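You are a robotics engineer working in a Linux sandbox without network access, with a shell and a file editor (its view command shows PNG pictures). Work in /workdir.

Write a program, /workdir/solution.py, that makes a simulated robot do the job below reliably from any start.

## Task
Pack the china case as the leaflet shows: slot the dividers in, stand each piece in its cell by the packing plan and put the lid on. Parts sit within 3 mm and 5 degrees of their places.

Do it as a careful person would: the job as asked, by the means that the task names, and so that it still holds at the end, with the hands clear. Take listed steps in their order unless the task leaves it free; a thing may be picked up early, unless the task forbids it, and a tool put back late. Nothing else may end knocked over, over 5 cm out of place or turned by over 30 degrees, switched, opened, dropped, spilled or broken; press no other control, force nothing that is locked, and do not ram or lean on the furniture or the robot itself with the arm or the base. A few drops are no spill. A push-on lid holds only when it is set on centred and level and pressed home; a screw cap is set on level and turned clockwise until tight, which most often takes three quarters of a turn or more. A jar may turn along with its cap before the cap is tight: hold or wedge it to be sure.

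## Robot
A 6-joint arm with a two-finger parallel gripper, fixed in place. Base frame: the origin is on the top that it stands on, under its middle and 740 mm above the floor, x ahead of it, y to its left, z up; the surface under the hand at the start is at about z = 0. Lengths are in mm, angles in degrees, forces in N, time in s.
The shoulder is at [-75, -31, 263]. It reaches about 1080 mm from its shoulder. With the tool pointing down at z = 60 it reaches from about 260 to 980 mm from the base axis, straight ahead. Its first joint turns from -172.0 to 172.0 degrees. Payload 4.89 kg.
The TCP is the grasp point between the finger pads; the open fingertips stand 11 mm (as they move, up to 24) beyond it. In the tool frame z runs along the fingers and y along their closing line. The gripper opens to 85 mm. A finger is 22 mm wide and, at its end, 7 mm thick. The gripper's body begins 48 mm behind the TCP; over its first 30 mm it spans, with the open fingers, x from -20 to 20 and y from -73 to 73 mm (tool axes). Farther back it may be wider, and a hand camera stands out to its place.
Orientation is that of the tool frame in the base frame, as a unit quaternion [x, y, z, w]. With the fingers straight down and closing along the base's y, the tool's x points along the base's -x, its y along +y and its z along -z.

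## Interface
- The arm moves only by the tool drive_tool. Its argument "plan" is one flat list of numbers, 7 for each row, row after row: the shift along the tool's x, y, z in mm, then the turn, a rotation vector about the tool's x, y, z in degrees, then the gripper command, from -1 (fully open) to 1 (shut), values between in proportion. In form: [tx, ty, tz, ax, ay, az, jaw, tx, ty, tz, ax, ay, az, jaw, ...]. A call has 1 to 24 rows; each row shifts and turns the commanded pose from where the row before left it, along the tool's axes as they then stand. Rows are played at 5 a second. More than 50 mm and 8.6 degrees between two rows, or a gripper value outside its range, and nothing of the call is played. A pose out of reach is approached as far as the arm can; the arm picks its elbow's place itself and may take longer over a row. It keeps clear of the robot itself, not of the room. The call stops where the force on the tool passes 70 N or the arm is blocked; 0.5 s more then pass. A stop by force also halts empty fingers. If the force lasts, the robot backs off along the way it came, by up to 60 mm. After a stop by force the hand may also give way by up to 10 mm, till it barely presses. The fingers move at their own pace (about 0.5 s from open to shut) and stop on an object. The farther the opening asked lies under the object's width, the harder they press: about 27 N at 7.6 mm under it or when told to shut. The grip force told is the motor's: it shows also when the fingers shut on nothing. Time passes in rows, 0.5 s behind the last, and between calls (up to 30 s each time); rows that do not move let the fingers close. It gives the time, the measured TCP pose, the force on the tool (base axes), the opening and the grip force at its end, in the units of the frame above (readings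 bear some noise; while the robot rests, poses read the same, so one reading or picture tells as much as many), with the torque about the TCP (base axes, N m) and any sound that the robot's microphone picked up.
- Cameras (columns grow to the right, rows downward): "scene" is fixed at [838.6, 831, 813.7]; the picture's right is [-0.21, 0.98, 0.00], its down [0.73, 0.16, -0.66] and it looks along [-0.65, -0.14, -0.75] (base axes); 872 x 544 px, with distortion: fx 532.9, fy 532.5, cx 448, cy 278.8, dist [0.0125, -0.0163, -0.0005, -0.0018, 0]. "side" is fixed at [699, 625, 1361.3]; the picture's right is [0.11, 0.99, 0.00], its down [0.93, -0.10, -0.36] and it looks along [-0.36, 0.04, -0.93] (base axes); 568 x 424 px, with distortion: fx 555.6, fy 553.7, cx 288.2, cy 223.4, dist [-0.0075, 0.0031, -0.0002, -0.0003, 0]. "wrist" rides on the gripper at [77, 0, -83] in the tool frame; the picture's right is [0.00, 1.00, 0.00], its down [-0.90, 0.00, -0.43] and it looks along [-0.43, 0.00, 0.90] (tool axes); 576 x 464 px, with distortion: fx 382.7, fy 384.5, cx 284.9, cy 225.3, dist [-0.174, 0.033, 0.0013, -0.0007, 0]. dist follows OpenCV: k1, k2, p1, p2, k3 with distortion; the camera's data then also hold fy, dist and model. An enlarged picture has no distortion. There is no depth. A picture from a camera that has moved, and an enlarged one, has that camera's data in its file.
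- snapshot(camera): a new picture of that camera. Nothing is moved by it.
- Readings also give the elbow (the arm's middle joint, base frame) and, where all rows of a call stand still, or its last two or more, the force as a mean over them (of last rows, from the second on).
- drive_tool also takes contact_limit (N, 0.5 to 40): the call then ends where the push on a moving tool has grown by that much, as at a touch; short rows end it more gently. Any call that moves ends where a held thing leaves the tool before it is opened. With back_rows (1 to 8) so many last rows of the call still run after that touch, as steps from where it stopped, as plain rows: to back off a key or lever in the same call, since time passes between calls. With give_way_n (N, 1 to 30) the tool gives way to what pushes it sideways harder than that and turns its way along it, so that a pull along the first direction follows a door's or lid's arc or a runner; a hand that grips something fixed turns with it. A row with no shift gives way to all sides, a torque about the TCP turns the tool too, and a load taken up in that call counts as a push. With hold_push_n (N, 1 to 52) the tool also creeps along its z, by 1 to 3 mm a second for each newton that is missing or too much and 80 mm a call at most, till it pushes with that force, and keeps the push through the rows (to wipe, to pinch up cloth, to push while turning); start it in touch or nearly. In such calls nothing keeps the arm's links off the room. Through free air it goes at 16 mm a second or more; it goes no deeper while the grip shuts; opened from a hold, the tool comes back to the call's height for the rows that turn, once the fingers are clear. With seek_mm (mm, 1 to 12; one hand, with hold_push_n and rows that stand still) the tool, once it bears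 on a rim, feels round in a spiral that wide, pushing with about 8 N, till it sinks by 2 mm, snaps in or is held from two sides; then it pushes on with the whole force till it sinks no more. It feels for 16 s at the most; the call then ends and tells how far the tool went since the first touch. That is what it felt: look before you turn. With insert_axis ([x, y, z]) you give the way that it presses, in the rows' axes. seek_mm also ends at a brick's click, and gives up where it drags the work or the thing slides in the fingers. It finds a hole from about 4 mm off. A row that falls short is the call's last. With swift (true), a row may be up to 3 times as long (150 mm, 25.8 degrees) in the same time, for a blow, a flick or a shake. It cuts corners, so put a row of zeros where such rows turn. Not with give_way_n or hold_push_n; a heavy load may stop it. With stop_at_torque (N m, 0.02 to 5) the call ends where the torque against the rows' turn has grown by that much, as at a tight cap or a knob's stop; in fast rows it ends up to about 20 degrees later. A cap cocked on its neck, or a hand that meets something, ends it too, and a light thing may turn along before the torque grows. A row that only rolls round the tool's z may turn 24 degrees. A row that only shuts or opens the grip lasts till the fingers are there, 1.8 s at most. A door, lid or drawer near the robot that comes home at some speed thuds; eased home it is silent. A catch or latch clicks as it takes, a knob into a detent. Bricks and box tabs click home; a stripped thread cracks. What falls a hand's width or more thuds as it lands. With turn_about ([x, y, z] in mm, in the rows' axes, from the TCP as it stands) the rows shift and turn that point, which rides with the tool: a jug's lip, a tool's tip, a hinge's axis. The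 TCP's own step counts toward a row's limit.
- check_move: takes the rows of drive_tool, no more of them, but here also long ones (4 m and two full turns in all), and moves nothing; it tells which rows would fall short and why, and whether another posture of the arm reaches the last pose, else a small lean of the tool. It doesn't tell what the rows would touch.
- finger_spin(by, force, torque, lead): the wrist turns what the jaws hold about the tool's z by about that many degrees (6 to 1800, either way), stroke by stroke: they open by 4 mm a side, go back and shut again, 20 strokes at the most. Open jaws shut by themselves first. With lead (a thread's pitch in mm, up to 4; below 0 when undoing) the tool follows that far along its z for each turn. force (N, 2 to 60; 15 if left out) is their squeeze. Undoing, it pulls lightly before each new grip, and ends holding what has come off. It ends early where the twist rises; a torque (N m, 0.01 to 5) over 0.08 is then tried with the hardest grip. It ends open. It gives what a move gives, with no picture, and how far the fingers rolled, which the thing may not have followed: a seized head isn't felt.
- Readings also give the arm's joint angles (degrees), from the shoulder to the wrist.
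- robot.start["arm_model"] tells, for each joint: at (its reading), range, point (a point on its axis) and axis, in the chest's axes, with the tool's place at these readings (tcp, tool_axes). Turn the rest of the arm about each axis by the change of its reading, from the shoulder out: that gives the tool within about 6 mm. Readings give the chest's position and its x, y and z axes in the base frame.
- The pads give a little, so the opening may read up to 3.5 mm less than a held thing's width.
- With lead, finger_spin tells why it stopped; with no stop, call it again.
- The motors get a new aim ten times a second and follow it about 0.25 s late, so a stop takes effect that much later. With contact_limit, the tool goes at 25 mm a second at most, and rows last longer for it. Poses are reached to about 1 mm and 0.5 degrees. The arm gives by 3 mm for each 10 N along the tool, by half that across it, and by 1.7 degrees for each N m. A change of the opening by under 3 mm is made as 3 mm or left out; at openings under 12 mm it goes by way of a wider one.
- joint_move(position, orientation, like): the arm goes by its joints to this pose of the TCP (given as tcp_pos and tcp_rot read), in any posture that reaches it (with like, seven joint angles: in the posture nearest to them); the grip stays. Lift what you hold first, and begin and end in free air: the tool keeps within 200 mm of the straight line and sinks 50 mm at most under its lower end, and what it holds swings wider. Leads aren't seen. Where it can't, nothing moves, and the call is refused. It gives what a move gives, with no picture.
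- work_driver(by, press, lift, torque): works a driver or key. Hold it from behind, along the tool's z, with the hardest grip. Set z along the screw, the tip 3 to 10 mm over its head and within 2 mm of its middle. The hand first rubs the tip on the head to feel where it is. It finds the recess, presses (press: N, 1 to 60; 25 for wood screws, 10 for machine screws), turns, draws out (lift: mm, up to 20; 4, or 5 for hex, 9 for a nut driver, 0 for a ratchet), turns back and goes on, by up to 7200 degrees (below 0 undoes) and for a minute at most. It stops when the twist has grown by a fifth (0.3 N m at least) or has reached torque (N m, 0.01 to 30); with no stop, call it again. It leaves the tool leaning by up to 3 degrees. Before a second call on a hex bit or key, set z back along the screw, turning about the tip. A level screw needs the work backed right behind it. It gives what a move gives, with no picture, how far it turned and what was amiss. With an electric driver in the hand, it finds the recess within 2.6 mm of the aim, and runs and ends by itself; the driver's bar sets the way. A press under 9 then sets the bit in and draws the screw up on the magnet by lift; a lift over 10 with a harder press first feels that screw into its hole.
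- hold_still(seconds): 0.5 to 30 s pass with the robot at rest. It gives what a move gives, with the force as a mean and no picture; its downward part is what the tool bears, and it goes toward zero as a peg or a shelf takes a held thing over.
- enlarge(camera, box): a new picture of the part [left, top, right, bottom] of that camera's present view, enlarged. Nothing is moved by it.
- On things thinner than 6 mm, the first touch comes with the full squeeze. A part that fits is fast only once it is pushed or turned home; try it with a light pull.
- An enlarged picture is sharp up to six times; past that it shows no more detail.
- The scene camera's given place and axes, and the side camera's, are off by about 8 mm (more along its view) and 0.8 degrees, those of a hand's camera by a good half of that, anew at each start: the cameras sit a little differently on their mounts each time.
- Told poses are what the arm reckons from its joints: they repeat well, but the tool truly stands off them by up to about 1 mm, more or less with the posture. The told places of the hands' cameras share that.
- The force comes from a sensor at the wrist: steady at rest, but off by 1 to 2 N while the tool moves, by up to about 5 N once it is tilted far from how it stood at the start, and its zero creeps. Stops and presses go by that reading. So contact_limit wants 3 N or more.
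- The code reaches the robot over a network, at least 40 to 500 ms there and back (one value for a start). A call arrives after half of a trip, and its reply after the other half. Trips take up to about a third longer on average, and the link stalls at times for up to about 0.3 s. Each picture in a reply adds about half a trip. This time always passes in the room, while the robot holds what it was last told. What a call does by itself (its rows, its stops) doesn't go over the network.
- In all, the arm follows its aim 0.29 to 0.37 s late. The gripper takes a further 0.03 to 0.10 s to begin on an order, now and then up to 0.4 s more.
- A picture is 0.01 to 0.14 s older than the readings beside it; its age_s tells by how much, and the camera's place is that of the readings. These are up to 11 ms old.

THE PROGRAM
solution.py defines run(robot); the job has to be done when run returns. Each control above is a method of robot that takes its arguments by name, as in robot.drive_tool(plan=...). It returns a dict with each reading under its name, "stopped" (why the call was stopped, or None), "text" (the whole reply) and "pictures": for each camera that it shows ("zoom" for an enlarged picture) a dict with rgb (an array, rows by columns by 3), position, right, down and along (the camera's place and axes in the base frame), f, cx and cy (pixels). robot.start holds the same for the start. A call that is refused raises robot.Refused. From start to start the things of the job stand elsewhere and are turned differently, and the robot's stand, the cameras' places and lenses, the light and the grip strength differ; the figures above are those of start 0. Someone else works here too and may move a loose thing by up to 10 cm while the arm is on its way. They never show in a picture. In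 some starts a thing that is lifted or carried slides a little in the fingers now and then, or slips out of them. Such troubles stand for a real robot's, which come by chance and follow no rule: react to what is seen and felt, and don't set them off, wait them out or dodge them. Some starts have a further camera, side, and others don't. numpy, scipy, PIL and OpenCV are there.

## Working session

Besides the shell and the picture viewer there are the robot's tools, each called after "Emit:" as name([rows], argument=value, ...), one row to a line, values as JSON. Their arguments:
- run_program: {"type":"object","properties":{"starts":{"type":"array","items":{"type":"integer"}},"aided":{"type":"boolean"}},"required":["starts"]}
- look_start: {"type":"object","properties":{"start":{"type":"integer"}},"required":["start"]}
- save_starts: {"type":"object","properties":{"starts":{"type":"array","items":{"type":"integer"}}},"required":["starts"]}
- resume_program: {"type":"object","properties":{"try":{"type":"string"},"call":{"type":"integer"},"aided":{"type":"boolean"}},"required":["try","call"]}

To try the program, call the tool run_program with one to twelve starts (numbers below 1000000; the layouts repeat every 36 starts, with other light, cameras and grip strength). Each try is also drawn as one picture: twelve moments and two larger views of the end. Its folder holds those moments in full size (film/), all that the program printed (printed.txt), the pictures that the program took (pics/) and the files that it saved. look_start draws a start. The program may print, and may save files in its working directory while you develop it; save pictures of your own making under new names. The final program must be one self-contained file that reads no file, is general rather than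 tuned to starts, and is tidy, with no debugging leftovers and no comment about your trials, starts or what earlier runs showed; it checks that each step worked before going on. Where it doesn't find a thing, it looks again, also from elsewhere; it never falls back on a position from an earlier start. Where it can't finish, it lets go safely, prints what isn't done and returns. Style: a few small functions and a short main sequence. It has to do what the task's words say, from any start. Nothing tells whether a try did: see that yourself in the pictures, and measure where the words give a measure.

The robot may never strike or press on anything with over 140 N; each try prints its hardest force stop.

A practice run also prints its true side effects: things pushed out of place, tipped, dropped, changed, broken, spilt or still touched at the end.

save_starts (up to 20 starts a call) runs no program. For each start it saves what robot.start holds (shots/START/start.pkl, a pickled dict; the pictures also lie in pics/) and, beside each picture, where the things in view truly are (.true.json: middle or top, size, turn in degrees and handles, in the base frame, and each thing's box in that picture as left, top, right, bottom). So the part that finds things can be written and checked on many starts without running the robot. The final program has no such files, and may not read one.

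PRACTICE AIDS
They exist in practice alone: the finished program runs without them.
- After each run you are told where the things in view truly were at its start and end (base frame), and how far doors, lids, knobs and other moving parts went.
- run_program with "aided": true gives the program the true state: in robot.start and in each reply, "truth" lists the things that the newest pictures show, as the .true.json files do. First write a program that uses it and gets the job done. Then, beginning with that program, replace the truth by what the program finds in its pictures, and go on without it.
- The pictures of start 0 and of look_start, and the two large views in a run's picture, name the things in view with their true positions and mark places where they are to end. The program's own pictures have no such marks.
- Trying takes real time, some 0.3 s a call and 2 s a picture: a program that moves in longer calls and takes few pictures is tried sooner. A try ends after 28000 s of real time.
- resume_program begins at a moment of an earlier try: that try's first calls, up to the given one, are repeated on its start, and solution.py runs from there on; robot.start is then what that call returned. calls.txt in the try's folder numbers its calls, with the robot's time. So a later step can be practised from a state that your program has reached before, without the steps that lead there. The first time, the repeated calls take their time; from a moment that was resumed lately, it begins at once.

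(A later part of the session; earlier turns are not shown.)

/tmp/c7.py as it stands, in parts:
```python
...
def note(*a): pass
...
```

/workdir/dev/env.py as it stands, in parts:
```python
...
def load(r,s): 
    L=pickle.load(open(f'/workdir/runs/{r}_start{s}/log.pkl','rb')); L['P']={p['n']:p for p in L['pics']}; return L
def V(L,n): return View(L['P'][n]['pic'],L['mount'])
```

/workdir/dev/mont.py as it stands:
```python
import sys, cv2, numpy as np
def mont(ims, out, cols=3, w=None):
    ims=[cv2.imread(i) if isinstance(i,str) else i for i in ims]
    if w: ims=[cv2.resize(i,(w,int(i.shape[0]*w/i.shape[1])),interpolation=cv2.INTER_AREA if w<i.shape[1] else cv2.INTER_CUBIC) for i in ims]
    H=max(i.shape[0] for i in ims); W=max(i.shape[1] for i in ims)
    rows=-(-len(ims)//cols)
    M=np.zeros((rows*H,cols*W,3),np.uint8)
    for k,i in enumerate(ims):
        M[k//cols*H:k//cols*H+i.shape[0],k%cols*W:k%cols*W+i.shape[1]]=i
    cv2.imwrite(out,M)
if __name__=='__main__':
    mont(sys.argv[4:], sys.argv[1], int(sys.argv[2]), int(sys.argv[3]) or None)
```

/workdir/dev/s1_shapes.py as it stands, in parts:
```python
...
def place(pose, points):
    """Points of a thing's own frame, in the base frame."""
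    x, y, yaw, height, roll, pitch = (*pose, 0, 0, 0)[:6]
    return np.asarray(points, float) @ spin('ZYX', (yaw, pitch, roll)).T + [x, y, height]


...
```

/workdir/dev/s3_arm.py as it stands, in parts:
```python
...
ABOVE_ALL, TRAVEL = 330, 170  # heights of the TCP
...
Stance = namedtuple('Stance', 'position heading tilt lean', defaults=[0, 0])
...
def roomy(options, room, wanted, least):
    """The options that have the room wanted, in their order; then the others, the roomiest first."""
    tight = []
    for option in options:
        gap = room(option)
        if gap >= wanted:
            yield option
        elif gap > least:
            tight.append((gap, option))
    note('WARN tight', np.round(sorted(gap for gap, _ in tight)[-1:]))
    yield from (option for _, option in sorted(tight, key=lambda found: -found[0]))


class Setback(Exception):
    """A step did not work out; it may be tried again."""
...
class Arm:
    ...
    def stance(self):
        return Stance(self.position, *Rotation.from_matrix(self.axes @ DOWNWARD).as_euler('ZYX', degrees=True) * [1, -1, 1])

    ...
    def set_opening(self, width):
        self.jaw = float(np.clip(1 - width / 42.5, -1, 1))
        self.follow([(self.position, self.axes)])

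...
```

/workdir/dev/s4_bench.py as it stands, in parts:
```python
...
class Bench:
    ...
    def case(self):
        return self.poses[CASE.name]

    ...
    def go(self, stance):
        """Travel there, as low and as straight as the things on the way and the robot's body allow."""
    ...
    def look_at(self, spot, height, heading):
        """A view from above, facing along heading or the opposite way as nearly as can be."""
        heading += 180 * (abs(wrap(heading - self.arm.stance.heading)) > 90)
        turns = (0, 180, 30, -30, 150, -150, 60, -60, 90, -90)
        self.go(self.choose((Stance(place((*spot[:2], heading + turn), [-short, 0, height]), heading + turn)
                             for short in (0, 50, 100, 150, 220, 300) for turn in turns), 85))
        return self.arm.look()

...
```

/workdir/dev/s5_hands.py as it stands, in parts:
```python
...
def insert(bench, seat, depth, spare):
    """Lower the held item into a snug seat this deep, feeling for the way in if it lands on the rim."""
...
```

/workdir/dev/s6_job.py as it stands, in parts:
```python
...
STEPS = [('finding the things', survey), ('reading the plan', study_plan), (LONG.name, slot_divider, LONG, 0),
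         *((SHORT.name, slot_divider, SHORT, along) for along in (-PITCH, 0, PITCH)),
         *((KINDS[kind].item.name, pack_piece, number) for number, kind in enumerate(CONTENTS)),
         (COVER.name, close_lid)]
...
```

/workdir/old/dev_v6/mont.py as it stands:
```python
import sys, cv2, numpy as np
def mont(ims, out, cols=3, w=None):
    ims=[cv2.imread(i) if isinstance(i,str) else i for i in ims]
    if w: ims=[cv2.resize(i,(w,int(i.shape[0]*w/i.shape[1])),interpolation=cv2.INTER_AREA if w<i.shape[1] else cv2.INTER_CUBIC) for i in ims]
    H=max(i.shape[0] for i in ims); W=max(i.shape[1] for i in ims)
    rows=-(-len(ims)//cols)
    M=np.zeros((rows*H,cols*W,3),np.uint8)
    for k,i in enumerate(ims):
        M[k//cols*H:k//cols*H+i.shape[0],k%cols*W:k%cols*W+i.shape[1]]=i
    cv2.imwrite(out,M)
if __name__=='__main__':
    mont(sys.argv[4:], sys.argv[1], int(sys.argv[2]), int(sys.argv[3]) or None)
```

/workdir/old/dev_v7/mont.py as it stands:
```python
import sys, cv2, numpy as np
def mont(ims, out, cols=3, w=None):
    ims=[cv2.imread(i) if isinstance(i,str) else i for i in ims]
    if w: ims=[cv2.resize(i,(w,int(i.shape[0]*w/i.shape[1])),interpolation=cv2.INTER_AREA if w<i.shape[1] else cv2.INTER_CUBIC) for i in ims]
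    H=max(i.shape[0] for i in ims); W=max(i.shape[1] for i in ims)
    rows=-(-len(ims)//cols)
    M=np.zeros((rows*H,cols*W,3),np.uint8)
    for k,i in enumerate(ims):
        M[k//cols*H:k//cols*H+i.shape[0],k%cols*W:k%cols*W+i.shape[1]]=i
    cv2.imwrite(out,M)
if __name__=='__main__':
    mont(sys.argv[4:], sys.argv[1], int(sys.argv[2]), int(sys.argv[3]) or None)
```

View /workdir/v/a.png

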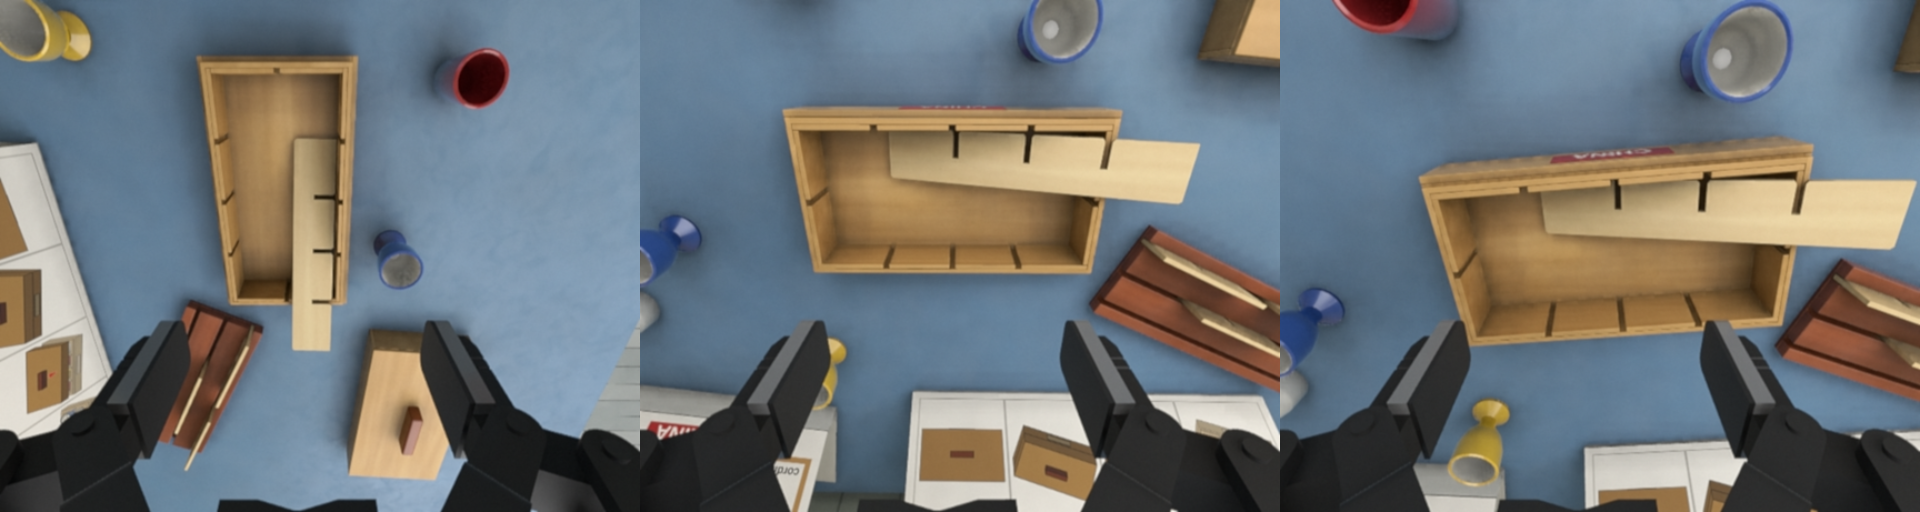

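```bash
cd /workdir && cat dev/build.sh dev/dbg.py; ls dev/x_*; cat dev/x_div.py dev/x_end.py; cat dev/c_fall.py | head -30
```

```text
#!/bin/bash
cd /workdir
if [ "$1" = dbg ]; then cat dev/s[1-9]_*.py dev/dbg.py $2 > solution.py; else cat dev/s[1-9]_*.py | grep -v '^ *note(' > solution.py; fi
python3 -m py_compile solution.py && wc -l solution.py


# ---------------------------------------------------------------- development only
import pickle, time, traceback
LOG = open('log.txt', 'w'); STATE = {}
np.set_printoptions(precision=2, suppress=True, linewidth=200)
def note(*a):
    print('#', *a, file=LOG, flush=True); STATE['tag'] = str(a[0])
class Rec:
    def __init__(s, r):
        s.r = r; s.start = r.start; s.Refused = r.Refused; s.pics = []; s.n = 0; s.last = r.start; s.seen = {}
    def __getattr__(s, name):
        def f(**k):
            x = getattr(s.r, name)(**k); s.n += 1
            if name == 'check_move':
                if 'fall short' in x['text']: print('# NO', x['text'].split('(', 1)[-1][:90], file=LOG, flush=True)
                return x
            if 'tcp_pos' in x: s.last = x
            p = np.array(s.last['tcp_pos']); A = Rotation.from_quat(s.last['tcp_rot']).as_matrix(); h = np.degrees(np.arctan2(-A[0, 1], A[1, 1]))
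            held = ''
            T = [t for t in x.get('truth') or [] if 'rack' not in t['name'] and t['name'] != 'china case']
            if T and s.last['grip_force'] > 5:
                t = min(T, key=lambda t: np.linalg.norm(t['centre'] - p))
                if np.linalg.norm(t['centre'] - p) < 90: held = '| %s %s yaw %.0f tilt %s' % (t['name'], np.round(spin('z', -h) @ (t['centre'] - p), 1), wrap(t['yaw'] - h, 180), t['tilt'])
            if name == 'enlarge':
                s.pics.append(dict(n=s.n, tag=STATE.get('tag'), camera=k['camera'], pic=x['pictures']['zoom'], truth=x.get('truth'), pos=p, axes=A, opening=s.last['opening']))
                print(s.n, 'pic', k['camera'], held, file=LOG, flush=True)
            else:
                o = ' '.join('%s=%s' % (a[:7], b) for a, b in k.items() if a != 'plan')
                snd = [l for l in x['text'].split('\n') if 'sound' in l.lower() or 'heard' in l.lower() or 'short' in l.lower()]
                print(s.n, 't%.0f' % x['clock'], 'r%d' % (len(k.get('plan', [])) // 7), o, p, 'h%.1f' % h, 'F', x['ft_force'], 'T', x['ft_torque'], 'o', x['opening'], (x['stopped'] or '')[:50], *snd, held, file=LOG, flush=True)
            return x
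        return f
_run, _Bench = run, Bench
class Bench(_Bench):
    def __init__(s, r):
        super().__init__(r); STATE['bench'] = s
def run(robot):
    rec = Rec(robot); t0 = time.process_time()
    try:
        _run(rec)
    except Exception:
        traceback.print_exc(file=LOG); print('CRASH', traceback.format_exc()[-300:])
    note('cpu', round(time.process_time() - t0))
    b = STATE['bench']
    STATE['bench'].arm.look('scene'); final_report(rec)
    pickle.dump(dict(pics=rec.pics, mount=b.arm.mounts['wrist'], poses=b.poses), open('log.pkl', 'wb')); LOG.close()
def final_report(rec):
    T = {}
    for p in rec.pics[-1:]:
        for t in p['truth'] or []: T[(t['name'], tuple(t['centre']))] = t
    note('final', [(t['name'], t['centre'], t['yaw'], t['tilt']) for t in T.values()])
dev/x_div.py
dev/x_end.py
dev/x_map.py
dev/x_piece.py
dev/x_rack.py
dev/x_rack2.py
dev/x_settle.py
dev/x_wall.py
# practice: let the long and one short divider fall on the table
STEPS[:] = STEPS[:6]
_take, DROPPED = take, set()
def take(bench, item, stance, **k):
    _take(bench, item, stance, **k)
    if (item is LONG or item is SHORT) and item.name not in DROPPED:
        DROPPED.add(item.name); arm = bench.arm; ob = bench.obstacles()
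        spots = bench.bare_spots(); spot = max(spots[:40], key=lambda s: min(ob.query(s + [0, 0, 30])[0], 130) - apart(s, arm.position) / 30)
        bench.go(Stance(spot + [0, 0, TRAVEL], stance.heading + 25, 0, 12)); arm.move(at_height(arm.stance, 90)); arm.set_opening(20)
        raise Setback('TEST drop')
# practice: lay pieces with their tops against the case or lid
exec(''' ''')
STEPS[:] = STEPS[:2] + [STEPS[i] for i in (6, 8, 10, 12)]
_take, DROPPED = take, {}
def take(bench, item, stance, **k):
    kind = [k_ for k_, x in KINDS.items() if item is x.item]; n = len(bench.packed)
    if not kind or k or DROPPED.get(n): return _take(bench, item, stance, **k)
    DROPPED[n] = 1; arm = bench.arm; kind = kind[0]
    spots = bench.bare_spots()
    _take(bench, item, stance)
    opts = (grip_stance(spot + [0, 0, 52], stance.heading + h, stance.tilt + t) for spot in spots for h in TURNS for t in (-60, 60) if abs(stance.tilt + t) < 78)
    bench.held = None
    bench.go(bench.choose(opts, 75, 14)); arm.set_opening(75); arm.move(at_height(arm.stance, TRAVEL))
    pose, by_sides = bench.find_fallen(kind)
    bench.blocked = lying_grips(by_sides, pose, [(0, 0), (180, 0)])
    take_fallen(bench, kind, pose); bench.blocked = []
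    it, grip = bench.held; turn = round(grip.heading - pose[2])
    base = bench.case if n % 2 == 0 else bench.poses[LID.name]
    lays = [(*place(base, [x, s * 103, 0])[:2], base[2] - s * 90 + t) for t in (0, 20) for x in (0, 50, -50) for s in (1, -1)]
    lays = [(*place(base, [s * 159, 0, 0])[:2], base[2] + 90 + s * 90) for s in (1, -1)][:2 * (n > 1)] + lays
    tiny = it._replace(bottom=it.pinch[None]); bench.held = tiny, grip
    seat = bench.choose((lying_grips(it, l, [(turn, *grip[2:])])[0] for l in lays), it.width + 10, 5)
    bench.go(at_height(seat, TRAVEL)); set_down(bench, seat)
    raise Setback('TEST drop')
_claim = Bench.claim_piece
def claim(self, kind):
    if DROPPED.get(len(self.packed)) == 1:
        DROPPED[len(self.packed)] = 2; return None
    return _claim(self, kind)
Bench.claim_piece = claim
_require = require
def require(c, why):
    if 'overlooked' not in why: _require(c, why)
exec(open('/workdir/dev/env.py').read())
import re
D=[]
for d in sorted(glob.glob('/workdir/runs/02[0-9]_*')+glob.glob('/workdir/runs/03*')):
    r,s=d.split('/')[-1].split('_start'); T=open(d+'/log.txt').read().split('\n'); L=None; guess=None; known={}; standing={}
    for i,l in enumerate(T):
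        m=re.match(r'# (glimpse|pin) (case|lid|rack|plan|leaflet) .*\[(.*?)\]',l)
        if m: known[m[2]]=np.array(m[3].split(),float)
        if l.startswith('# guess fallen'): guess=np.array(re.findall(r'\[(.*?)\]',l)[0].split(),float)
        if l.startswith('# pin fallen'):
            try: L=L or load(r,s)
            except: break
            name=re.match(r'# pin (.*?) \[',l)[1]; key=[k for k,v in FALLEN.items() if v[0].name==name][0]
            pose=np.array(re.findall(r'\[(.*?)\]',l)[1].split(),float); p=L['P'][int(T[i-1].split()[0])]
            word={'yellow':'egg','blue':'egg','dark':'pepper','white':'salt','red':'cordial'}.get(key,key)
            tr=[t['centre'][:2] for t in p['truth'] if t['tilt']>45 and t['centre'][2]<30 and word in t['name']]
            st=[np.array([*t['centre'][:2],0.]) for t in p['truth'] if t['tilt']<10 and t['centre'][2]<36 and ('cup' in t['name'] or 'shaker' in t['name'])]
            D.append(dict(id=f"{r}:{s}:{p['n']}",key=key,pic=p['pic'],mount=L['mount'],pos=p['pos'],axes=p['axes'],guess=guess,known=dict(known),standing=st,true=tr))
            guess=pose
pickle.dump(D,open('/workdir/dev/fall.pkl','wb')); print(len(D))
```

```bash
cd /workdir && cat > dev/x_case.py <<'E'
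# practice: let a divider fall over the case; SURVEY only takes pictures of it and ends
import os
STEPS[:] = STEPS[:6]
_carry, DROPPED, ONLY_LOOK = carry, [], True
class Done(BaseException): pass
def carry(bench, spot, turns):
    rng = STATE.setdefault('rng', np.random.default_rng(int(bench.arm.robot.start['pictures']['scene']['rgb'].sum())))
    which = STATE.setdefault('which', rng.choice([0, 0, 0, 1, 1, 2, 3]))
    seat = _carry(bench, spot, turns)
    if len(bench.fitted) == which and not DROPPED:
        DROPPED.append(1); arm = bench.arm
        off = rng.uniform(-1, 1, 3) * [60, 40, 25]
        bench.go(Stance(place(bench.case, [off[0], off[1], TRAVEL]), arm.stance.heading + off[2], arm.stance.tilt + rng.uniform(-8, 8), rng.uniform(-4, 4)))
        arm.set_opening(12); note('DROP', which)
        if ONLY_LOOK:
            bench.held = None; arm.set_opening(85)
            for turn, h in ((90, 220), (0, 220), (90, 170), (0, 170)):
                note('drop view'); bench.look_at(bench.case, h, bench.case[2] + turn)
            raise Done
        raise Setback('TEST drop')
    return seat
_run2 = _run
def _run(robot):
    try: _run2(robot)
    except Done: pass
E
dev/build.sh dbg dev/x_case.py
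```

```text
1516 solution.py
```

Emit:
run_program(starts=[5101,5102,5103,5105,5106,5107,5108,5109,5110,5111,5113,5114], aided=true)

```text
start 5101: the program ran to its end; ended at 171 s after 147 calls; force stops 0; side effects: none; picture: runs/047_start5101/film.png
truly, at the start (base frame, mm): china case middle [617.0, -220.0, 25.0], turned -45.0 degrees; long divider middle [484.0, 96.0, 26.0], turned -44.0 degrees; short divider middle [383.0, 95.0, 26.0], turned -44.0 degrees; short divider middle [489.0, -5.0, 26.0], turned -44.0 degrees; short divider middle [460.0, 70.0, 26.0], turned -44.0 degrees; egg cup middle [867.0, -324.0, 31.0], turned 91.0 degrees; egg cup middle [565.0, -547.0, 31.0], turned -166.0 degrees; egg cup middle [695.0, -597.0, 31.0], turned -112.0 degrees; egg cup middle [534.0, -472.0, 31.0], turned 14.0 degrees; cordial cup middle [741.0, -453.0, 32.0], turned -88.0 degrees; cordial cup middle [540.0, -354.0, 32.0], turned 1.0 degrees; salt shaker middle [930.0, -573.0, 33.0], turned -45.0 degrees; pepper shaker middle [1010.0, -379.0, 33.0], turned -92.0 degrees; china case lid middle [347.0, -84.0, 33.0], turned -51.0 degrees; leaflet middle [698.0, 100.0, 133.0], turned -50.0 degrees; divider rack middle [460.0, 70.0, 9.0], turned -44.0 degrees
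truly, at the end (base frame, mm): china case middle [617.0, -221.0, 25.0], turned -45.0 degrees; long divider middle [618.0, -221.0, 29.0], turned -45.0 degrees; short divider middle [602.0, -216.0, 52.0], turned 22.0 degrees; short divider middle [489.0, -6.0, 26.0], turned -43.0 degrees; short divider middle [460.0, 70.0, 26.0], turned -43.0 degrees; egg cup middle [867.0, -324.0, 31.0], turned 91.0 degrees; egg cup middle [565.0, -547.0, 31.0], turned -166.0 degrees; egg cup middle [695.0, -597.0, 31.0], turned -112.0 degrees; egg cup middle [534.0, -472.0, 31.0], turned 14.0 degrees; cordial cup middle [741.0, -453.0, 32.0], turned -88.0 degrees; cordial cup middle [540.0, -354.0, 32.0], turned 1.0 degrees; salt shaker middle [930.0, -573.0, 33.0], turned -45.0 degrees; pepper shaker middle [1010.0, -379.0, 33.0], turned -92.0 degrees; china case lid middle [347.0, -84.0, 33.0], turned -51.0 degrees; leaflet middle [698.0, 100.0, 133.0], turned -50.0 degrees; divider rack middle [460.0, 70.0, 9.0], turned -43.0 degrees

start 5102: the program ran to its end; ended at 200 s after 152 calls; force stops 0; side effects: none; picture: runs/047_start5102/film.png
truly, at the start (base frame, mm): china case middle [512.0, 113.0, 25.0], turned 144.0 degrees; long divider middle [853.0, 256.0, 26.0], turned -137.0 degrees; short divider middle [859.0, 357.0, 26.0], turned -137.0 degrees; short divider middle [752.0, 258.0, 26.0], turned -137.0 degrees; short divider middle [829.0, 282.0, 26.0], turned -137.0 degrees; egg cup middle [452.0, -203.0, 31.0], turned 39.0 degrees; egg cup middle [615.0, -72.0, 31.0], turned -28.0 degrees; egg cup middle [362.0, 44.0, 31.0], turned 121.0 degrees; egg cup middle [402.0, -23.0, 31.0], turned -89.0 degrees; cordial cup middle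 [478.0, -86.0, 32.0], turned -28.0 degrees; cordial cup middle [241.0, -103.0, 32.0], turned 7.0 degrees; salt shaker middle [349.0, -183.0, 33.0], turned 163.0 degrees; pepper shaker middle [291.0, -361.0, 33.0], turned -150.0 degrees; china case lid middle [609.0, 371.0, 33.0], turned -162.0 degrees
truly, at the end (base frame, mm): china case middle [512.0, 114.0, 25.0], turned 144.0 degrees; long divider middle [512.0, 113.0, 29.0], turned 144.0 degrees; short divider middle [859.0, 357.0, 26.0], turned -137.0 degrees; short divider middle [479.0, 123.0, 52.0], turned -134.0 degrees; short divider middle [829.0, 282.0, 26.0], turned -137.0 degrees; egg cup middle [452.0, -203.0, 31.0], turned 39.0 degrees; egg cup middle [615.0, -72.0, 31.0], turned -28.0 degrees; egg cup middle [362.0, 44.0, 31.0], turned 121.0 degrees; egg cup middle [402.0, -23.0, 31.0], turned -89.0 degrees; cordial cup middle [478.0, -86.0, 32.0], turned -28.0 degrees; cordial cup middle [241.0, -103.0, 32.0], turned 7.0 degrees; salt shaker middle [349.0, -183.0, 33.0], turned 163.0 degrees; pepper shaker middle [291.0, -361.0, 33.0], turned -150.0 degrees; china case lid middle [609.0, 371.0, 33.0], turned -162.0 degrees; leaflet middle [898.0, 59.0, 133.0], turned -144.0 degrees; divider rack middle [829.0, 282.0, 9.0], turned -137.0 degrees

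start 5103: the program ran to its end; ended at 113 s after 105 calls; force stops 0; side effects: none; picture: runs/047_start5103/film.png
truly, at the start (base frame, mm): china case middle [590.0, -173.0, 25.0], turned -50.0 degrees; long divider middle [547.0, 165.0, 26.0], turned -35.0 degrees; short divider middle [447.0, 149.0, 26.0], turned -35.0 degrees; short divider middle [567.0, 66.0, 26.0], turned -35.0 degrees; short divider middle [527.0, 136.0, 26.0], turned -35.0 degrees; egg cup middle [653.0, -59.0, 31.0], turned 59.0 degrees; egg cup middle [946.0, -348.0, 31.0], turned 131.0 degrees; egg cup middle [891.0, -468.0, 31.0], turned 150.0 degrees; egg cup middle [765.0, -255.0, 31.0], turned 26.0 degrees; cordial cup middle [857.0, -223.0, 32.0], turned 122.0 degrees; cordial cup middle [806.0, -172.0, 32.0], turned -17.0 degrees; salt shaker middle [851.0, -382.0, 33.0], turned 109.0 degrees; pepper shaker middle [756.0, -379.0, 33.0], turned -143.0 degrees; china case lid middle [361.0, 53.0, 33.0], turned -47.0 degrees; divider rack middle [527.0, 136.0, 9.0], turned -35.0 degrees; leaflet middle [749.0, 183.0, 133.0], turned -45.0 degrees
truly, at the end (base frame, mm): china case middle [590.0, -173.0, 25.0], turned -50.0 degrees; long divider middle [593.0, -169.0, 28.0], turned 151.0 degrees; short divider middle [447.0, 149.0, 26.0], turned -35.0 degrees; short divider middle [567.0, 66.0, 26.0], turned -35.0 degrees; short divider middle [527.0, 136.0, 26.0], turned -35.0 degrees; egg cup middle [653.0, -59.0, 31.0], turned 59.0 degrees; egg cup middle [946.0, -348.0, 31.0], turned 131.0 degrees; egg cup middle [891.0, -468.0, 31.0], turned 150.0 degrees; egg cup middle [765.0, -255.0, 31.0], turned 26.0 degrees; cordial cup middle [857.0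, -223.0, 32.0], turned 122.0 degrees; cordial cup middle [806.0, -172.0, 32.0], turned -17.0 degrees; salt shaker middle [851.0, -382.0, 33.0], turned 109.0 degrees; pepper shaker middle [756.0, -379.0, 33.0], turned -143.0 degrees; china case lid middle [361.0, 53.0, 33.0], turned -47.0 degrees; divider rack middle [527.0, 136.0, 9.0], turned -35.0 degrees; leaflet middle [749.0, 183.0, 133.0], turned -45.0 degrees

start 5105: the program ran to its end; ended at 336 s after 232 calls; force stops 0; side effects: none; picture: runs/047_start5105/film.png
truly, at the start (base frame, mm): china case middle [615.0, -105.0, 25.0], turned 40.0 degrees; long divider middle [524.0, 193.0, 26.0], turned -34.0 degrees; short divider middle [424.0, 176.0, 26.0], turned -34.0 degrees; short divider middle [545.0, 94.0, 26.0], turned -34.0 degrees; short divider middle [504.0, 164.0, 26.0], turned -34.0 degrees; egg cup middle [924.0, -360.0, 31.0], turned 62.0 degrees; egg cup middle [724.0, -245.0, 31.0], turned 77.0 degrees; egg cup middle [471.0, -266.0, 31.0], turned -157.0 degrees; egg cup middle [830.0, -377.0, 31.0], turned -167.0 degrees; cordial cup middle [848.0, -220.0, 32.0], turned 159.0 degrees; cordial cup middle [622.0, -366.0, 32.0], turned -12.0 degrees; salt shaker middle [760.0, -462.0, 33.0], turned -140.0 degrees; pepper shaker middle [933.0, -574.0, 33.0], turned 8.0 degrees; china case lid middle [306.0, -4.0, 33.0], turned -13.0 degrees; divider rack middle [504.0, 164.0, 9.0], turned -34.0 degrees
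truly, at the end (base frame, mm): china case middle [615.0, -105.0, 25.0], turned 40.0 degrees; long divider middle [615.0, -105.0, 29.0], turned 40.0 degrees; short divider middle [572.0, -141.0, 29.0], turned 130.0 degrees; short divider middle [637.0, -116.0, 52.0], turned -52.0 degrees; short divider middle [615.0, -105.0, 29.0], turned -50.0 degrees; egg cup middle [924.0, -360.0, 31.0], turned 62.0 degrees; egg cup middle [724.0, -245.0, 31.0], turned 77.0 degrees; egg cup middle [471.0, -266.0, 31.0], turned -157.0 degrees; egg cup middle [830.0, -377.0, 31.0], turned -167.0 degrees; cordial cup middle [848.0, -220.0, 32.0], turned 159.0 degrees; cordial cup middle [622.0, -366.0, 32.0], turned -12.0 degrees; salt shaker middle [760.0, -462.0, 33.0], turned -140.0 degrees; pepper shaker middle [933.0, -574.0, 33.0], turned 8.0 degrees; china case lid middle [306.0, -4.0, 33.0], turned -13.0 degrees; leaflet middle [749.0, 183.0, 133.0], turned -45.0 degrees; divider rack middle [503.0, 163.0, 9.0], turned -34.0 degrees

start 5106: the program ran to its end; ended at 150 s after 104 calls; force stops 0; side effects: none; picture: runs/047_start5106/film.png
truly, at the start (base frame, mm): china case middle [523.0, -297.0, 25.0], turned -45.0 degrees; long divider middle [542.0, -21.0, 26.0], turned -56.0 degrees; short divider middle [443.0, -1.0, 26.0], turned -56.0 degrees; short divider middle [525.0, -121.0, 26.0], turned -56.0 degrees; short divider middle [513.0, -41.0, 26.0], turned -56.0 degrees; egg cup middle [881.0, -369.0, 31.0], turned -165.0 degrees; egg cup middle [558.0, -497.0, 31.0], turned 76.0 degrees; egg cup middle [671.0, -264.0, 31.0], turned -82.0 degrees; egg cup middle [851.0, -692.0, 31.0], turned 5.0 degrees; cordial cup middle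 [951.0, -454.0, 32.0], turned -160.0 degrees; cordial cup middle [714.0, -441.0, 32.0], turned 23.0 degrees; salt shaker middle [759.0, -222.0, 33.0], turned -25.0 degrees; pepper shaker middle [444.0, -554.0, 33.0], turned -33.0 degrees; china case lid middle [304.0, -117.0, 33.0], turned -57.0 degrees; leaflet middle [704.0, 72.0, 133.0], turned -48.0 degrees; divider rack middle [513.0, -41.0, 9.0], turned -56.0 degrees
truly, at the end (base frame, mm): china case middle [523.0, -297.0, 25.0], turned -45.0 degrees; long divider middle [488.0, -317.0, 50.0], turned 131.0 degrees; short divider middle [443.0, -1.0, 26.0], turned -56.0 degrees; short divider middle [525.0, -121.0, 26.0], turned -56.0 degrees; short divider middle [513.0, -41.0, 26.0], turned -56.0 degrees; egg cup middle [881.0, -369.0, 31.0], turned -165.0 degrees; egg cup middle [558.0, -497.0, 31.0], turned 76.0 degrees; egg cup middle [671.0, -264.0, 31.0], turned -82.0 degrees; egg cup middle [851.0, -692.0, 31.0], turned 5.0 degrees; cordial cup middle [951.0, -454.0, 32.0], turned -160.0 degrees; cordial cup middle [714.0, -441.0, 32.0], turned 23.0 degrees; salt shaker middle [759.0, -222.0, 33.0], turned -25.0 degrees; pepper shaker middle [444.0, -554.0, 33.0], turned -33.0 degrees; china case lid middle [304.0, -117.0, 33.0], turned -57.0 degrees; divider rack middle [513.0, -41.0, 9.0], turned -56.0 degrees; leaflet middle [704.0, 72.0, 133.0], turned -48.0 degrees

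start 5107: the program ran to its end; ended at 139 s after 131 calls; force stops 0; side effects: none; picture: runs/047_start5107/film.png
truly, at the start (base frame, mm): china case middle [648.0, -285.0, 25.0], turned -47.0 degrees; long divider middle [542.0, 57.0, 26.0], turned -68.0 degrees; short divider middle [450.0, 99.0, 26.0], turned -68.0 degrees; short divider middle [504.0, -37.0, 26.0], turned -68.0 degrees; short divider middle [509.0, 44.0, 26.0], turned -68.0 degrees; egg cup middle [874.0, -451.0, 31.0], turned 166.0 degrees; egg cup middle [964.0, -437.0, 31.0], turned 147.0 degrees; egg cup middle [490.0, -528.0, 31.0], turned -140.0 degrees; egg cup middle [884.0, -307.0, 31.0], turned -137.0 degrees; cordial cup middle [830.0, -221.0, 32.0], turned -18.0 degrees; cordial cup middle [844.0, -367.0, 32.0], turned 2.0 degrees; salt shaker middle [736.0, -118.0, 33.0], turned 107.0 degrees; pepper shaker middle [745.0, -451.0, 33.0], turned 168.0 degrees; china case lid middle [340.0, -176.0, 33.0], turned -24.0 degrees
truly, at the end (base frame, mm): china case middle [648.0, -285.0, 25.0], turned -47.0 degrees; long divider middle [661.0, -286.0, 32.0], turned 139.0 degrees; short divider middle [450.0, 99.0, 26.0], turned -68.0 degrees; short divider middle [504.0, -37.0, 26.0], turned -68.0 degrees; short divider middle [509.0, 44.0, 26.0], turned -68.0 degrees; egg cup middle [874.0, -451.0, 31.0], turned 166.0 degrees; egg cup middle [964.0, -437.0, 31.0], turned 147.0 degrees; egg cup middle [490.0, -528.0, 31.0], turned -140.0 degrees; egg cup middle [884.0, -307.0, 31.0], turned -137.0 degrees; cordial cup middle [830.0, -221.0, 32.0], turned -18.0 degrees; cordial cup middle [844.0, -367.0, 32.0], turned 2.0 degrees; salt shaker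 middle [736.0, -118.0, 33.0], turned 107.0 degrees; pepper shaker middle [745.0, -451.0, 33.0], turned 168.0 degrees; china case lid middle [340.0, -176.0, 33.0], turned -24.0 degrees; divider rack middle [509.0, 44.0, 9.0], turned -68.0 degrees; leaflet middle [736.0, 125.0, 133.0], turned -46.0 degrees

start 5108: the program ran to its end; ended at 172 s after 126 calls; force stops 0; side effects: none; picture: runs/047_start5108/film.png
truly, at the start (base frame, mm): china case middle [512.0, -176.0, 25.0], turned 2.0 degrees; long divider middle [435.0, 207.0, 26.0], turned -41.0 degrees; short divider middle [334.0, 202.0, 26.0], turned -41.0 degrees; short divider middle [444.0, 106.0, 26.0], turned -41.0 degrees; short divider middle [412.0, 181.0, 26.0], turned -41.0 degrees; egg cup middle [662.0, -292.0, 31.0], turned -168.0 degrees; egg cup middle [860.0, -366.0, 31.0], turned -145.0 degrees; egg cup middle [477.0, -420.0, 31.0], turned 51.0 degrees; egg cup middle [770.0, -52.0, 31.0], turned -107.0 degrees; cordial cup middle [845.0, -116.0, 32.0], turned -9.0 degrees; cordial cup middle [779.0, -192.0, 32.0], turned -71.0 degrees; salt shaker middle [812.0, -284.0, 33.0], turned -108.0 degrees; pepper shaker middle [946.0, -262.0, 33.0], turned 39.0 degrees; china case lid middle [258.0, -22.0, 33.0], turned -47.0 degrees; leaflet middle [638.0, 224.0, 133.0], turned -42.0 degrees; packing plan middle [989.0, -47.0, 113.0], turned -42.0 degrees
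truly, at the end (base frame, mm): china case middle [512.0, -176.0, 25.0], turned 2.0 degrees; long divider middle [425.0, -158.0, 45.0], turned -24.0 degrees; short divider middle [334.0, 202.0, 26.0], turned -41.0 degrees; short divider middle [444.0, 106.0, 26.0], turned -41.0 degrees; short divider middle [412.0, 181.0, 26.0], turned -41.0 degrees; egg cup middle [662.0, -292.0, 31.0], turned -168.0 degrees; egg cup middle [860.0, -366.0, 31.0], turned -145.0 degrees; egg cup middle [477.0, -420.0, 31.0], turned 51.0 degrees; egg cup middle [770.0, -52.0, 31.0], turned -107.0 degrees; cordial cup middle [845.0, -116.0, 32.0], turned -9.0 degrees; cordial cup middle [779.0, -192.0, 32.0], turned -71.0 degrees; salt shaker middle [812.0, -284.0, 33.0], turned -108.0 degrees; pepper shaker middle [946.0, -262.0, 33.0], turned 39.0 degrees; china case lid middle [258.0, -22.0, 33.0], turned -47.0 degrees; divider rack middle [412.0, 181.0, 9.0], turned -41.0 degrees; leaflet middle [638.0, 224.0, 133.0], turned -42.0 degrees

start 5109: the program ran to its end; ended at 182 s after 147 calls; force stops 0; side effects: none; picture: runs/047_start5109/film.png
truly, at the start (base frame, mm): china case middle [492.0, -397.0, 25.0], turned -85.0 degrees; long divider middle [376.0, -56.0, 26.0], turned -48.0 degrees; short divider middle [275.0, -50.0, 26.0], turned -48.0 degrees; short divider middle [374.0, -157.0, 26.0], turned -48.0 degrees; short divider middle [350.0, -80.0, 26.0], turned -48.0 degrees; egg cup middle [624.0, -262.0, 31.0], turned -44.0 degrees; egg cup middle [873.0, -518.0, 31.0], turned 97.0 degrees; egg cup middle [532.0, -633.0, 31.0], turned 17.0 degrees; egg cup middle [752.0, -530.0, 31.0], turned 49.0 degrees; cordial cup middle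 [635.0, -654.0, 32.0], turned 127.0 degrees; cordial cup middle [654.0, -506.0, 32.0], turned 29.0 degrees; salt shaker middle [613.0, -573.0, 33.0], turned 85.0 degrees; pepper shaker middle [447.0, -684.0, 33.0], turned 42.0 degrees; china case lid middle [187.0, -282.0, 33.0], turned -61.0 degrees; leaflet middle [591.0, -27.0, 133.0], turned -44.0 degrees; divider rack middle [350.0, -80.0, 9.0], turned -48.0 degrees
truly, at the end (base frame, mm): china case middle [492.0, -397.0, 25.0], turned -85.0 degrees; long divider middle [492.0, -397.0, 29.0], turned -85.0 degrees; short divider middle [520.0, -407.0, 10.0], turned 91.0 degrees; short divider middle [374.0, -158.0, 26.0], turned -47.0 degrees; short divider middle [350.0, -80.0, 26.0], turned -47.0 degrees; egg cup middle [624.0, -262.0, 31.0], turned -44.0 degrees; egg cup middle [873.0, -518.0, 31.0], turned 97.0 degrees; egg cup middle [532.0, -633.0, 31.0], turned 17.0 degrees; egg cup middle [752.0, -530.0, 31.0], turned 49.0 degrees; cordial cup middle [635.0, -654.0, 32.0], turned 127.0 degrees; cordial cup middle [654.0, -506.0, 32.0], turned 29.0 degrees; salt shaker middle [613.0, -573.0, 33.0], turned 85.0 degrees; pepper shaker middle [447.0, -684.0, 33.0], turned 42.0 degrees; china case lid middle [187.0, -282.0, 33.0], turned -61.0 degrees; divider rack middle [350.0, -80.0, 9.0], turned -47.0 degrees; leaflet middle [591.0, -27.0, 133.0], turned -44.0 degrees

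start 5110: the program ran to its end; ended at 279 s after 206 calls; force stops 0; side effects: none; picture: runs/047_start5110/film.png
truly, at the start (base frame, mm): china case middle [534.0, -223.0, 25.0], turned -171.0 degrees; long divider middle [464.0, 104.0, 26.0], turned -44.0 degrees; short divider middle [363.0, 103.0, 26.0], turned -44.0 degrees; short divider middle [469.0, 3.0, 26.0], turned -44.0 degrees; short divider middle [440.0, 78.0, 26.0], turned -44.0 degrees; egg cup middle [778.0, -187.0, 31.0], turned 117.0 degrees; egg cup middle [636.0, -592.0, 31.0], turned -5.0 degrees; egg cup middle [887.0, -420.0, 31.0], turned 23.0 degrees; egg cup middle [953.0, -324.0, 31.0], turned 36.0 degrees; cordial cup middle [731.0, -355.0, 32.0], turned 62.0 degrees; cordial cup middle [580.0, -531.0, 32.0], turned -84.0 degrees; salt shaker middle [606.0, -393.0, 33.0], turned -65.0 degrees; pepper shaker middle [877.0, -296.0, 33.0], turned 41.0 degrees; china case lid middle [288.0, -73.0, 33.0], turned -44.0 degrees
truly, at the end (base frame, mm): china case middle [532.0, -223.0, 25.0], turned -171.0 degrees; long divider middle [531.0, -223.0, 29.0], turned 9.0 degrees; short divider middle [535.0, -244.0, 52.0], turned -68.0 degrees; short divider middle [472.0, 7.0, 26.0], turned -44.0 degrees; short divider middle [444.0, 83.0, 26.0], turned -44.0 degrees; egg cup middle [778.0, -187.0, 31.0], turned 117.0 degrees; egg cup middle [636.0, -592.0, 31.0], turned -5.0 degrees; egg cup middle [887.0, -420.0, 31.0], turned 23.0 degrees; egg cup middle [953.0, -324.0, 31.0], turned 36.0 degrees; cordial cup middle [731.0, -355.0, 32.0], turned 62.0 degrees; cordial cup middle [580.0, -531.0, 32.0], turned -84.0 degrees; salt shaker middle [606.0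, -393.0, 33.0], turned -65.0 degrees; pepper shaker middle [877.0, -296.0, 33.0], turned 41.0 degrees; china case lid middle [288.0, -73.0, 33.0], turned -44.0 degrees; divider rack middle [443.0, 82.0, 9.0], turned -44.0 degrees; leaflet middle [674.0, 145.0, 133.0], turned -48.0 degrees

start 5111: the program ran to its end; ended at 281 s after 238 calls; force stops 0; side effects: none; picture: runs/047_start5111/film.png
truly, at the start (base frame, mm): china case middle [591.0, -325.0, 25.0], turned -47.0 degrees; long divider middle [877.0, -427.0, 26.0], turned 164.0 degrees; short divider middle [967.0, -379.0, 26.0], turned 164.0 degrees; short divider middle [826.0, -339.0, 26.0], turned 164.0 degrees; short divider middle [887.0, -393.0, 26.0], turned 164.0 degrees; egg cup middle [480.0, -97.0, 31.0], turned -6.0 degrees; egg cup middle [377.0, -435.0, 31.0], turned 143.0 degrees; egg cup middle [386.0, -247.0, 31.0], turned 20.0 degrees; egg cup middle [262.0, -114.0, 31.0], turned -114.0 degrees; cordial cup middle [154.0, -439.0, 32.0], turned -111.0 degrees; cordial cup middle [631.0, -144.0, 32.0], turned 24.0 degrees; salt shaker middle [274.0, -347.0, 33.0], turned 0.0 degrees; pepper shaker middle [506.0, 47.0, 33.0], turned 160.0 degrees; china case lid middle [915.0, -169.0, 33.0], turned -171.0 degrees; packing plan middle [346.0, -571.0, 113.0], turned 180.0 degrees
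truly, at the end (base frame, mm): china case middle [590.0, -326.0, 25.0], turned -47.0 degrees; long divider middle [590.0, -326.0, 29.0], turned 133.0 degrees; short divider middle [576.0, -296.0, 52.0], turned -116.0 degrees; short divider middle [551.0, -285.0, 29.0], turned -137.0 degrees; short divider middle [590.0, -325.0, 29.0], turned -137.0 degrees; egg cup middle [480.0, -97.0, 31.0], turned -6.0 degrees; egg cup middle [377.0, -435.0, 31.0], turned 143.0 degrees; egg cup middle [386.0, -247.0, 31.0], turned 20.0 degrees; egg cup middle [262.0, -114.0, 31.0], turned -114.0 degrees; cordial cup middle [154.0, -439.0, 32.0], turned -111.0 degrees; cordial cup middle [631.0, -144.0, 32.0], turned 24.0 degrees; salt shaker middle [274.0, -347.0, 33.0], turned 0.0 degrees; pepper shaker middle [506.0, 47.0, 33.0], turned 160.0 degrees; china case lid middle [915.0, -169.0, 33.0], turned -171.0 degrees; leaflet middle [746.0, -605.0, 133.0], turned -179.0 degrees; divider rack middle [887.0, -393.0, 9.0], turned 164.0 degrees

start 5113: the program ran to its end; ended at 198 s after 148 calls; force stops 0; side effects: none; picture: runs/047_start5113/film.png
truly, at the start (base frame, mm): china case middle [542.0, -221.0, 25.0], turned -48.0 degrees; long divider middle [542.0, 49.0, 26.0], turned -50.0 degrees; short divider middle [441.0, 60.0, 26.0], turned -50.0 degrees; short divider middle [535.0, -52.0, 26.0], turned -50.0 degrees; short divider middle [515.0, 26.0, 26.0], turned -50.0 degrees; egg cup middle [663.0, -111.0, 31.0], turned -85.0 degrees; egg cup middle [642.0, -519.0, 31.0], turned -30.0 degrees; egg cup middle [766.0, -291.0, 31.0], turned 85.0 degrees; egg cup middle [752.0, -149.0, 31.0], turned -65.0 degrees; cordial cup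 middle [479.0, -379.0, 32.0], turned -37.0 degrees; cordial cup middle [913.0, -405.0, 32.0], turned -143.0 degrees; salt shaker middle [750.0, -460.0, 33.0], turned 139.0 degrees; pepper shaker middle [445.0, -468.0, 33.0], turned -177.0 degrees; china case lid middle [284.0, -14.0, 33.0], turned -41.0 degrees
truly, at the end (base frame, mm): china case middle [541.0, -220.0, 25.0], turned -48.0 degrees; long divider middle [541.0, -220.0, 29.0], turned 132.0 degrees; short divider middle [377.0, -304.0, 21.0], turned 44.0 degrees; short divider middle [535.0, -52.0, 26.0], turned -50.0 degrees; short divider middle [515.0, 26.0, 26.0], turned -50.0 degrees; egg cup middle [663.0, -111.0, 31.0], turned -85.0 degrees; egg cup middle [642.0, -519.0, 31.0], turned -30.0 degrees; egg cup middle [766.0, -291.0, 31.0], turned 85.0 degrees; egg cup middle [752.0, -149.0, 31.0], turned -65.0 degrees; cordial cup middle [479.0, -379.0, 32.0], turned -37.0 degrees; cordial cup middle [913.0, -405.0, 32.0], turned -143.0 degrees; salt shaker middle [750.0, -460.0, 33.0], turned 139.0 degrees; pepper shaker middle [445.0, -468.0, 33.0], turned -177.0 degrees; china case lid middle [284.0, -14.0, 33.0], turned -41.0 degrees; divider rack middle [515.0, 26.0, 9.0], turned -50.0 degrees; leaflet middle [645.0, 199.0, 133.0], turned -49.0 degrees

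start 5114: the program ran to its end; ended at 269 s after 198 calls; force stops 0; side effects: none; picture: runs/047_start5114/film.png
truly, at the start (base frame, mm): china case middle [503.0, -250.0, 25.0], turned -138.0 degrees; long divider middle [470.0, 36.0, 26.0], turned -64.0 degrees; short divider middle [375.0, 70.0, 26.0], turned -64.0 degrees; short divider middle [440.0, -61.0, 26.0], turned -64.0 degrees; short divider middle [439.0, 20.0, 26.0], turned -64.0 degrees; egg cup middle [656.0, -286.0, 31.0], turned 64.0 degrees; egg cup middle [652.0, -556.0, 31.0], turned 36.0 degrees; egg cup middle [554.0, -402.0, 31.0], turned 121.0 degrees; egg cup middle [837.0, -555.0, 31.0], turned 27.0 degrees; cordial cup middle [611.0, -507.0, 32.0], turned -47.0 degrees; cordial cup middle [896.0, -451.0, 32.0], turned -5.0 degrees; salt shaker middle [796.0, -443.0, 33.0], turned -133.0 degrees; pepper shaker middle [713.0, -217.0, 33.0], turned -24.0 degrees; china case lid middle [264.0, -170.0, 33.0], turned -38.0 degrees; leaflet middle [672.0, 110.0, 133.0], turned -47.0 degrees; divider rack middle [439.0, 20.0, 9.0], turned -64.0 degrees
truly, at the end (base frame, mm): china case middle [501.0, -251.0, 25.0], turned -137.0 degrees; long divider middle [500.0, -251.0, 29.0], turned -137.0 degrees; short divider middle [474.0, -288.0, 46.0], turned 134.0 degrees; short divider middle [441.0, -60.0, 26.0], turned -64.0 degrees; short divider middle [440.0, 21.0, 26.0], turned -64.0 degrees; egg cup middle [656.0, -286.0, 31.0], turned 64.0 degrees; egg cup middle [652.0, -556.0, 31.0], turned 36.0 degrees; egg cup middle [554.0, -402.0, 31.0], turned 121.0 degrees; egg cup middle [837.0, -555.0, 31.0], turned 27.0 degrees; cordial cup middle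 [611.0, -507.0, 32.0], turned -47.0 degrees; cordial cup middle [896.0, -451.0, 32.0], turned -5.0 degrees; salt shaker middle [796.0, -443.0, 33.0], turned -133.0 degrees; pepper shaker middle [713.0, -217.0, 33.0], turned -24.0 degrees; china case lid middle [264.0, -170.0, 33.0], turned -38.0 degrees; divider rack middle [440.0, 21.0, 9.0], turned -64.0 degrees; leaflet middle [672.0, 110.0, 133.0], turned -47.0 degrees
```

```bash
cd /workdir && cat dev/env.py; cat > /tmp/m.py <<'E'
exec(open('/workdir/dev/env.py').read())
sys.path.insert(0,'/workdir/dev')
from mont import mont
ims=[]
for d in sorted(glob.glob('/workdir/runs/047_*')):
    P=pickle.load(open(d+'/log.pkl','rb'))['pics']
    V=[p for p in P if p['tag']=='drop view' or p['tag']=='WARN tight'][-5:]
    V=[p for p in P if p['camera']=='wrist'][-4:]
    im=V[2]['pic']['rgb'][...,::-1].copy(); cv2.putText(im,d[-4:],(5,25),0,.9,(0,255,255),2); ims.append(im)
    print(d[-4:],[(t['name'][:5],t['centre'],t['yaw'],t['tilt']) for t in V[2]['truth'] if t['name'].endswith('divider') and t['tilt']>6 or t['name'].endswith('divider') and t['centre'][2]>30])
print(V[2]['truth'][1])
mont(ims,'/workdir/v/a.png',4,480)
E
python3 /tmp/m.py
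```

```text
import sys,time,pickle,glob; sys.path.insert(0,'/workdir/dev')
from mont import *
def note(*a): pass
exec(''.join(open(f).read() for f in sorted(glob.glob('/workdir/dev/s[1-9]_*.py'))))
np.set_printoptions(precision=2,suppress=True,linewidth=170)
def load(r,s): 
    L=pickle.load(open(f'/workdir/runs/{r}_start{s}/log.pkl','rb')); L['P']={p['n']:p for p in L['pics']}; return L
def V(L,n): return View(L['P'][n]['pic'],L['mount'])
5101 [('short', [602.0, -216.0, 52.0], 22.0, 90)]
5102 [('short', [479.0, 123.0, 52.0], -134.0, 90)]
5103 [('long ', [593.0, -169.0, 28.0], 151.0, 21)]
5105 [('short', [637.0, -116.0, 52.0], -52.0, 90)]
5106 [('long ', [488.0, -317.0, 50.0], 131.0, 21)]
5107 [('long ', [661.0, -286.0, 32.0], 139.0, 90)]
5108 [('long ', [425.0, -158.0, 45.0], -24.0, 83)]
5109 [('short', [520.0, -407.0, 10.0], 91.0, 90)]
5110 [('short', [535.0, -244.0, 52.0], -68.0, 90)]
5111 [('short', [576.0, -296.0, 52.0], -116.0, 90)]
5113 [('short', [377.0, -304.0, 21.0], 44.0, 180)]
5114 [('short', [474.0, -288.0, 46.0], 134.0, 91)]
{'name': 'long divider', 'centre': [500.0, -251.0, 29.0], 'size': [226.0, 4.0, 42.0], 'yaw': -137.0, 'tilt': 0, 'foot_top_z': [8.0, 50.0]}
```

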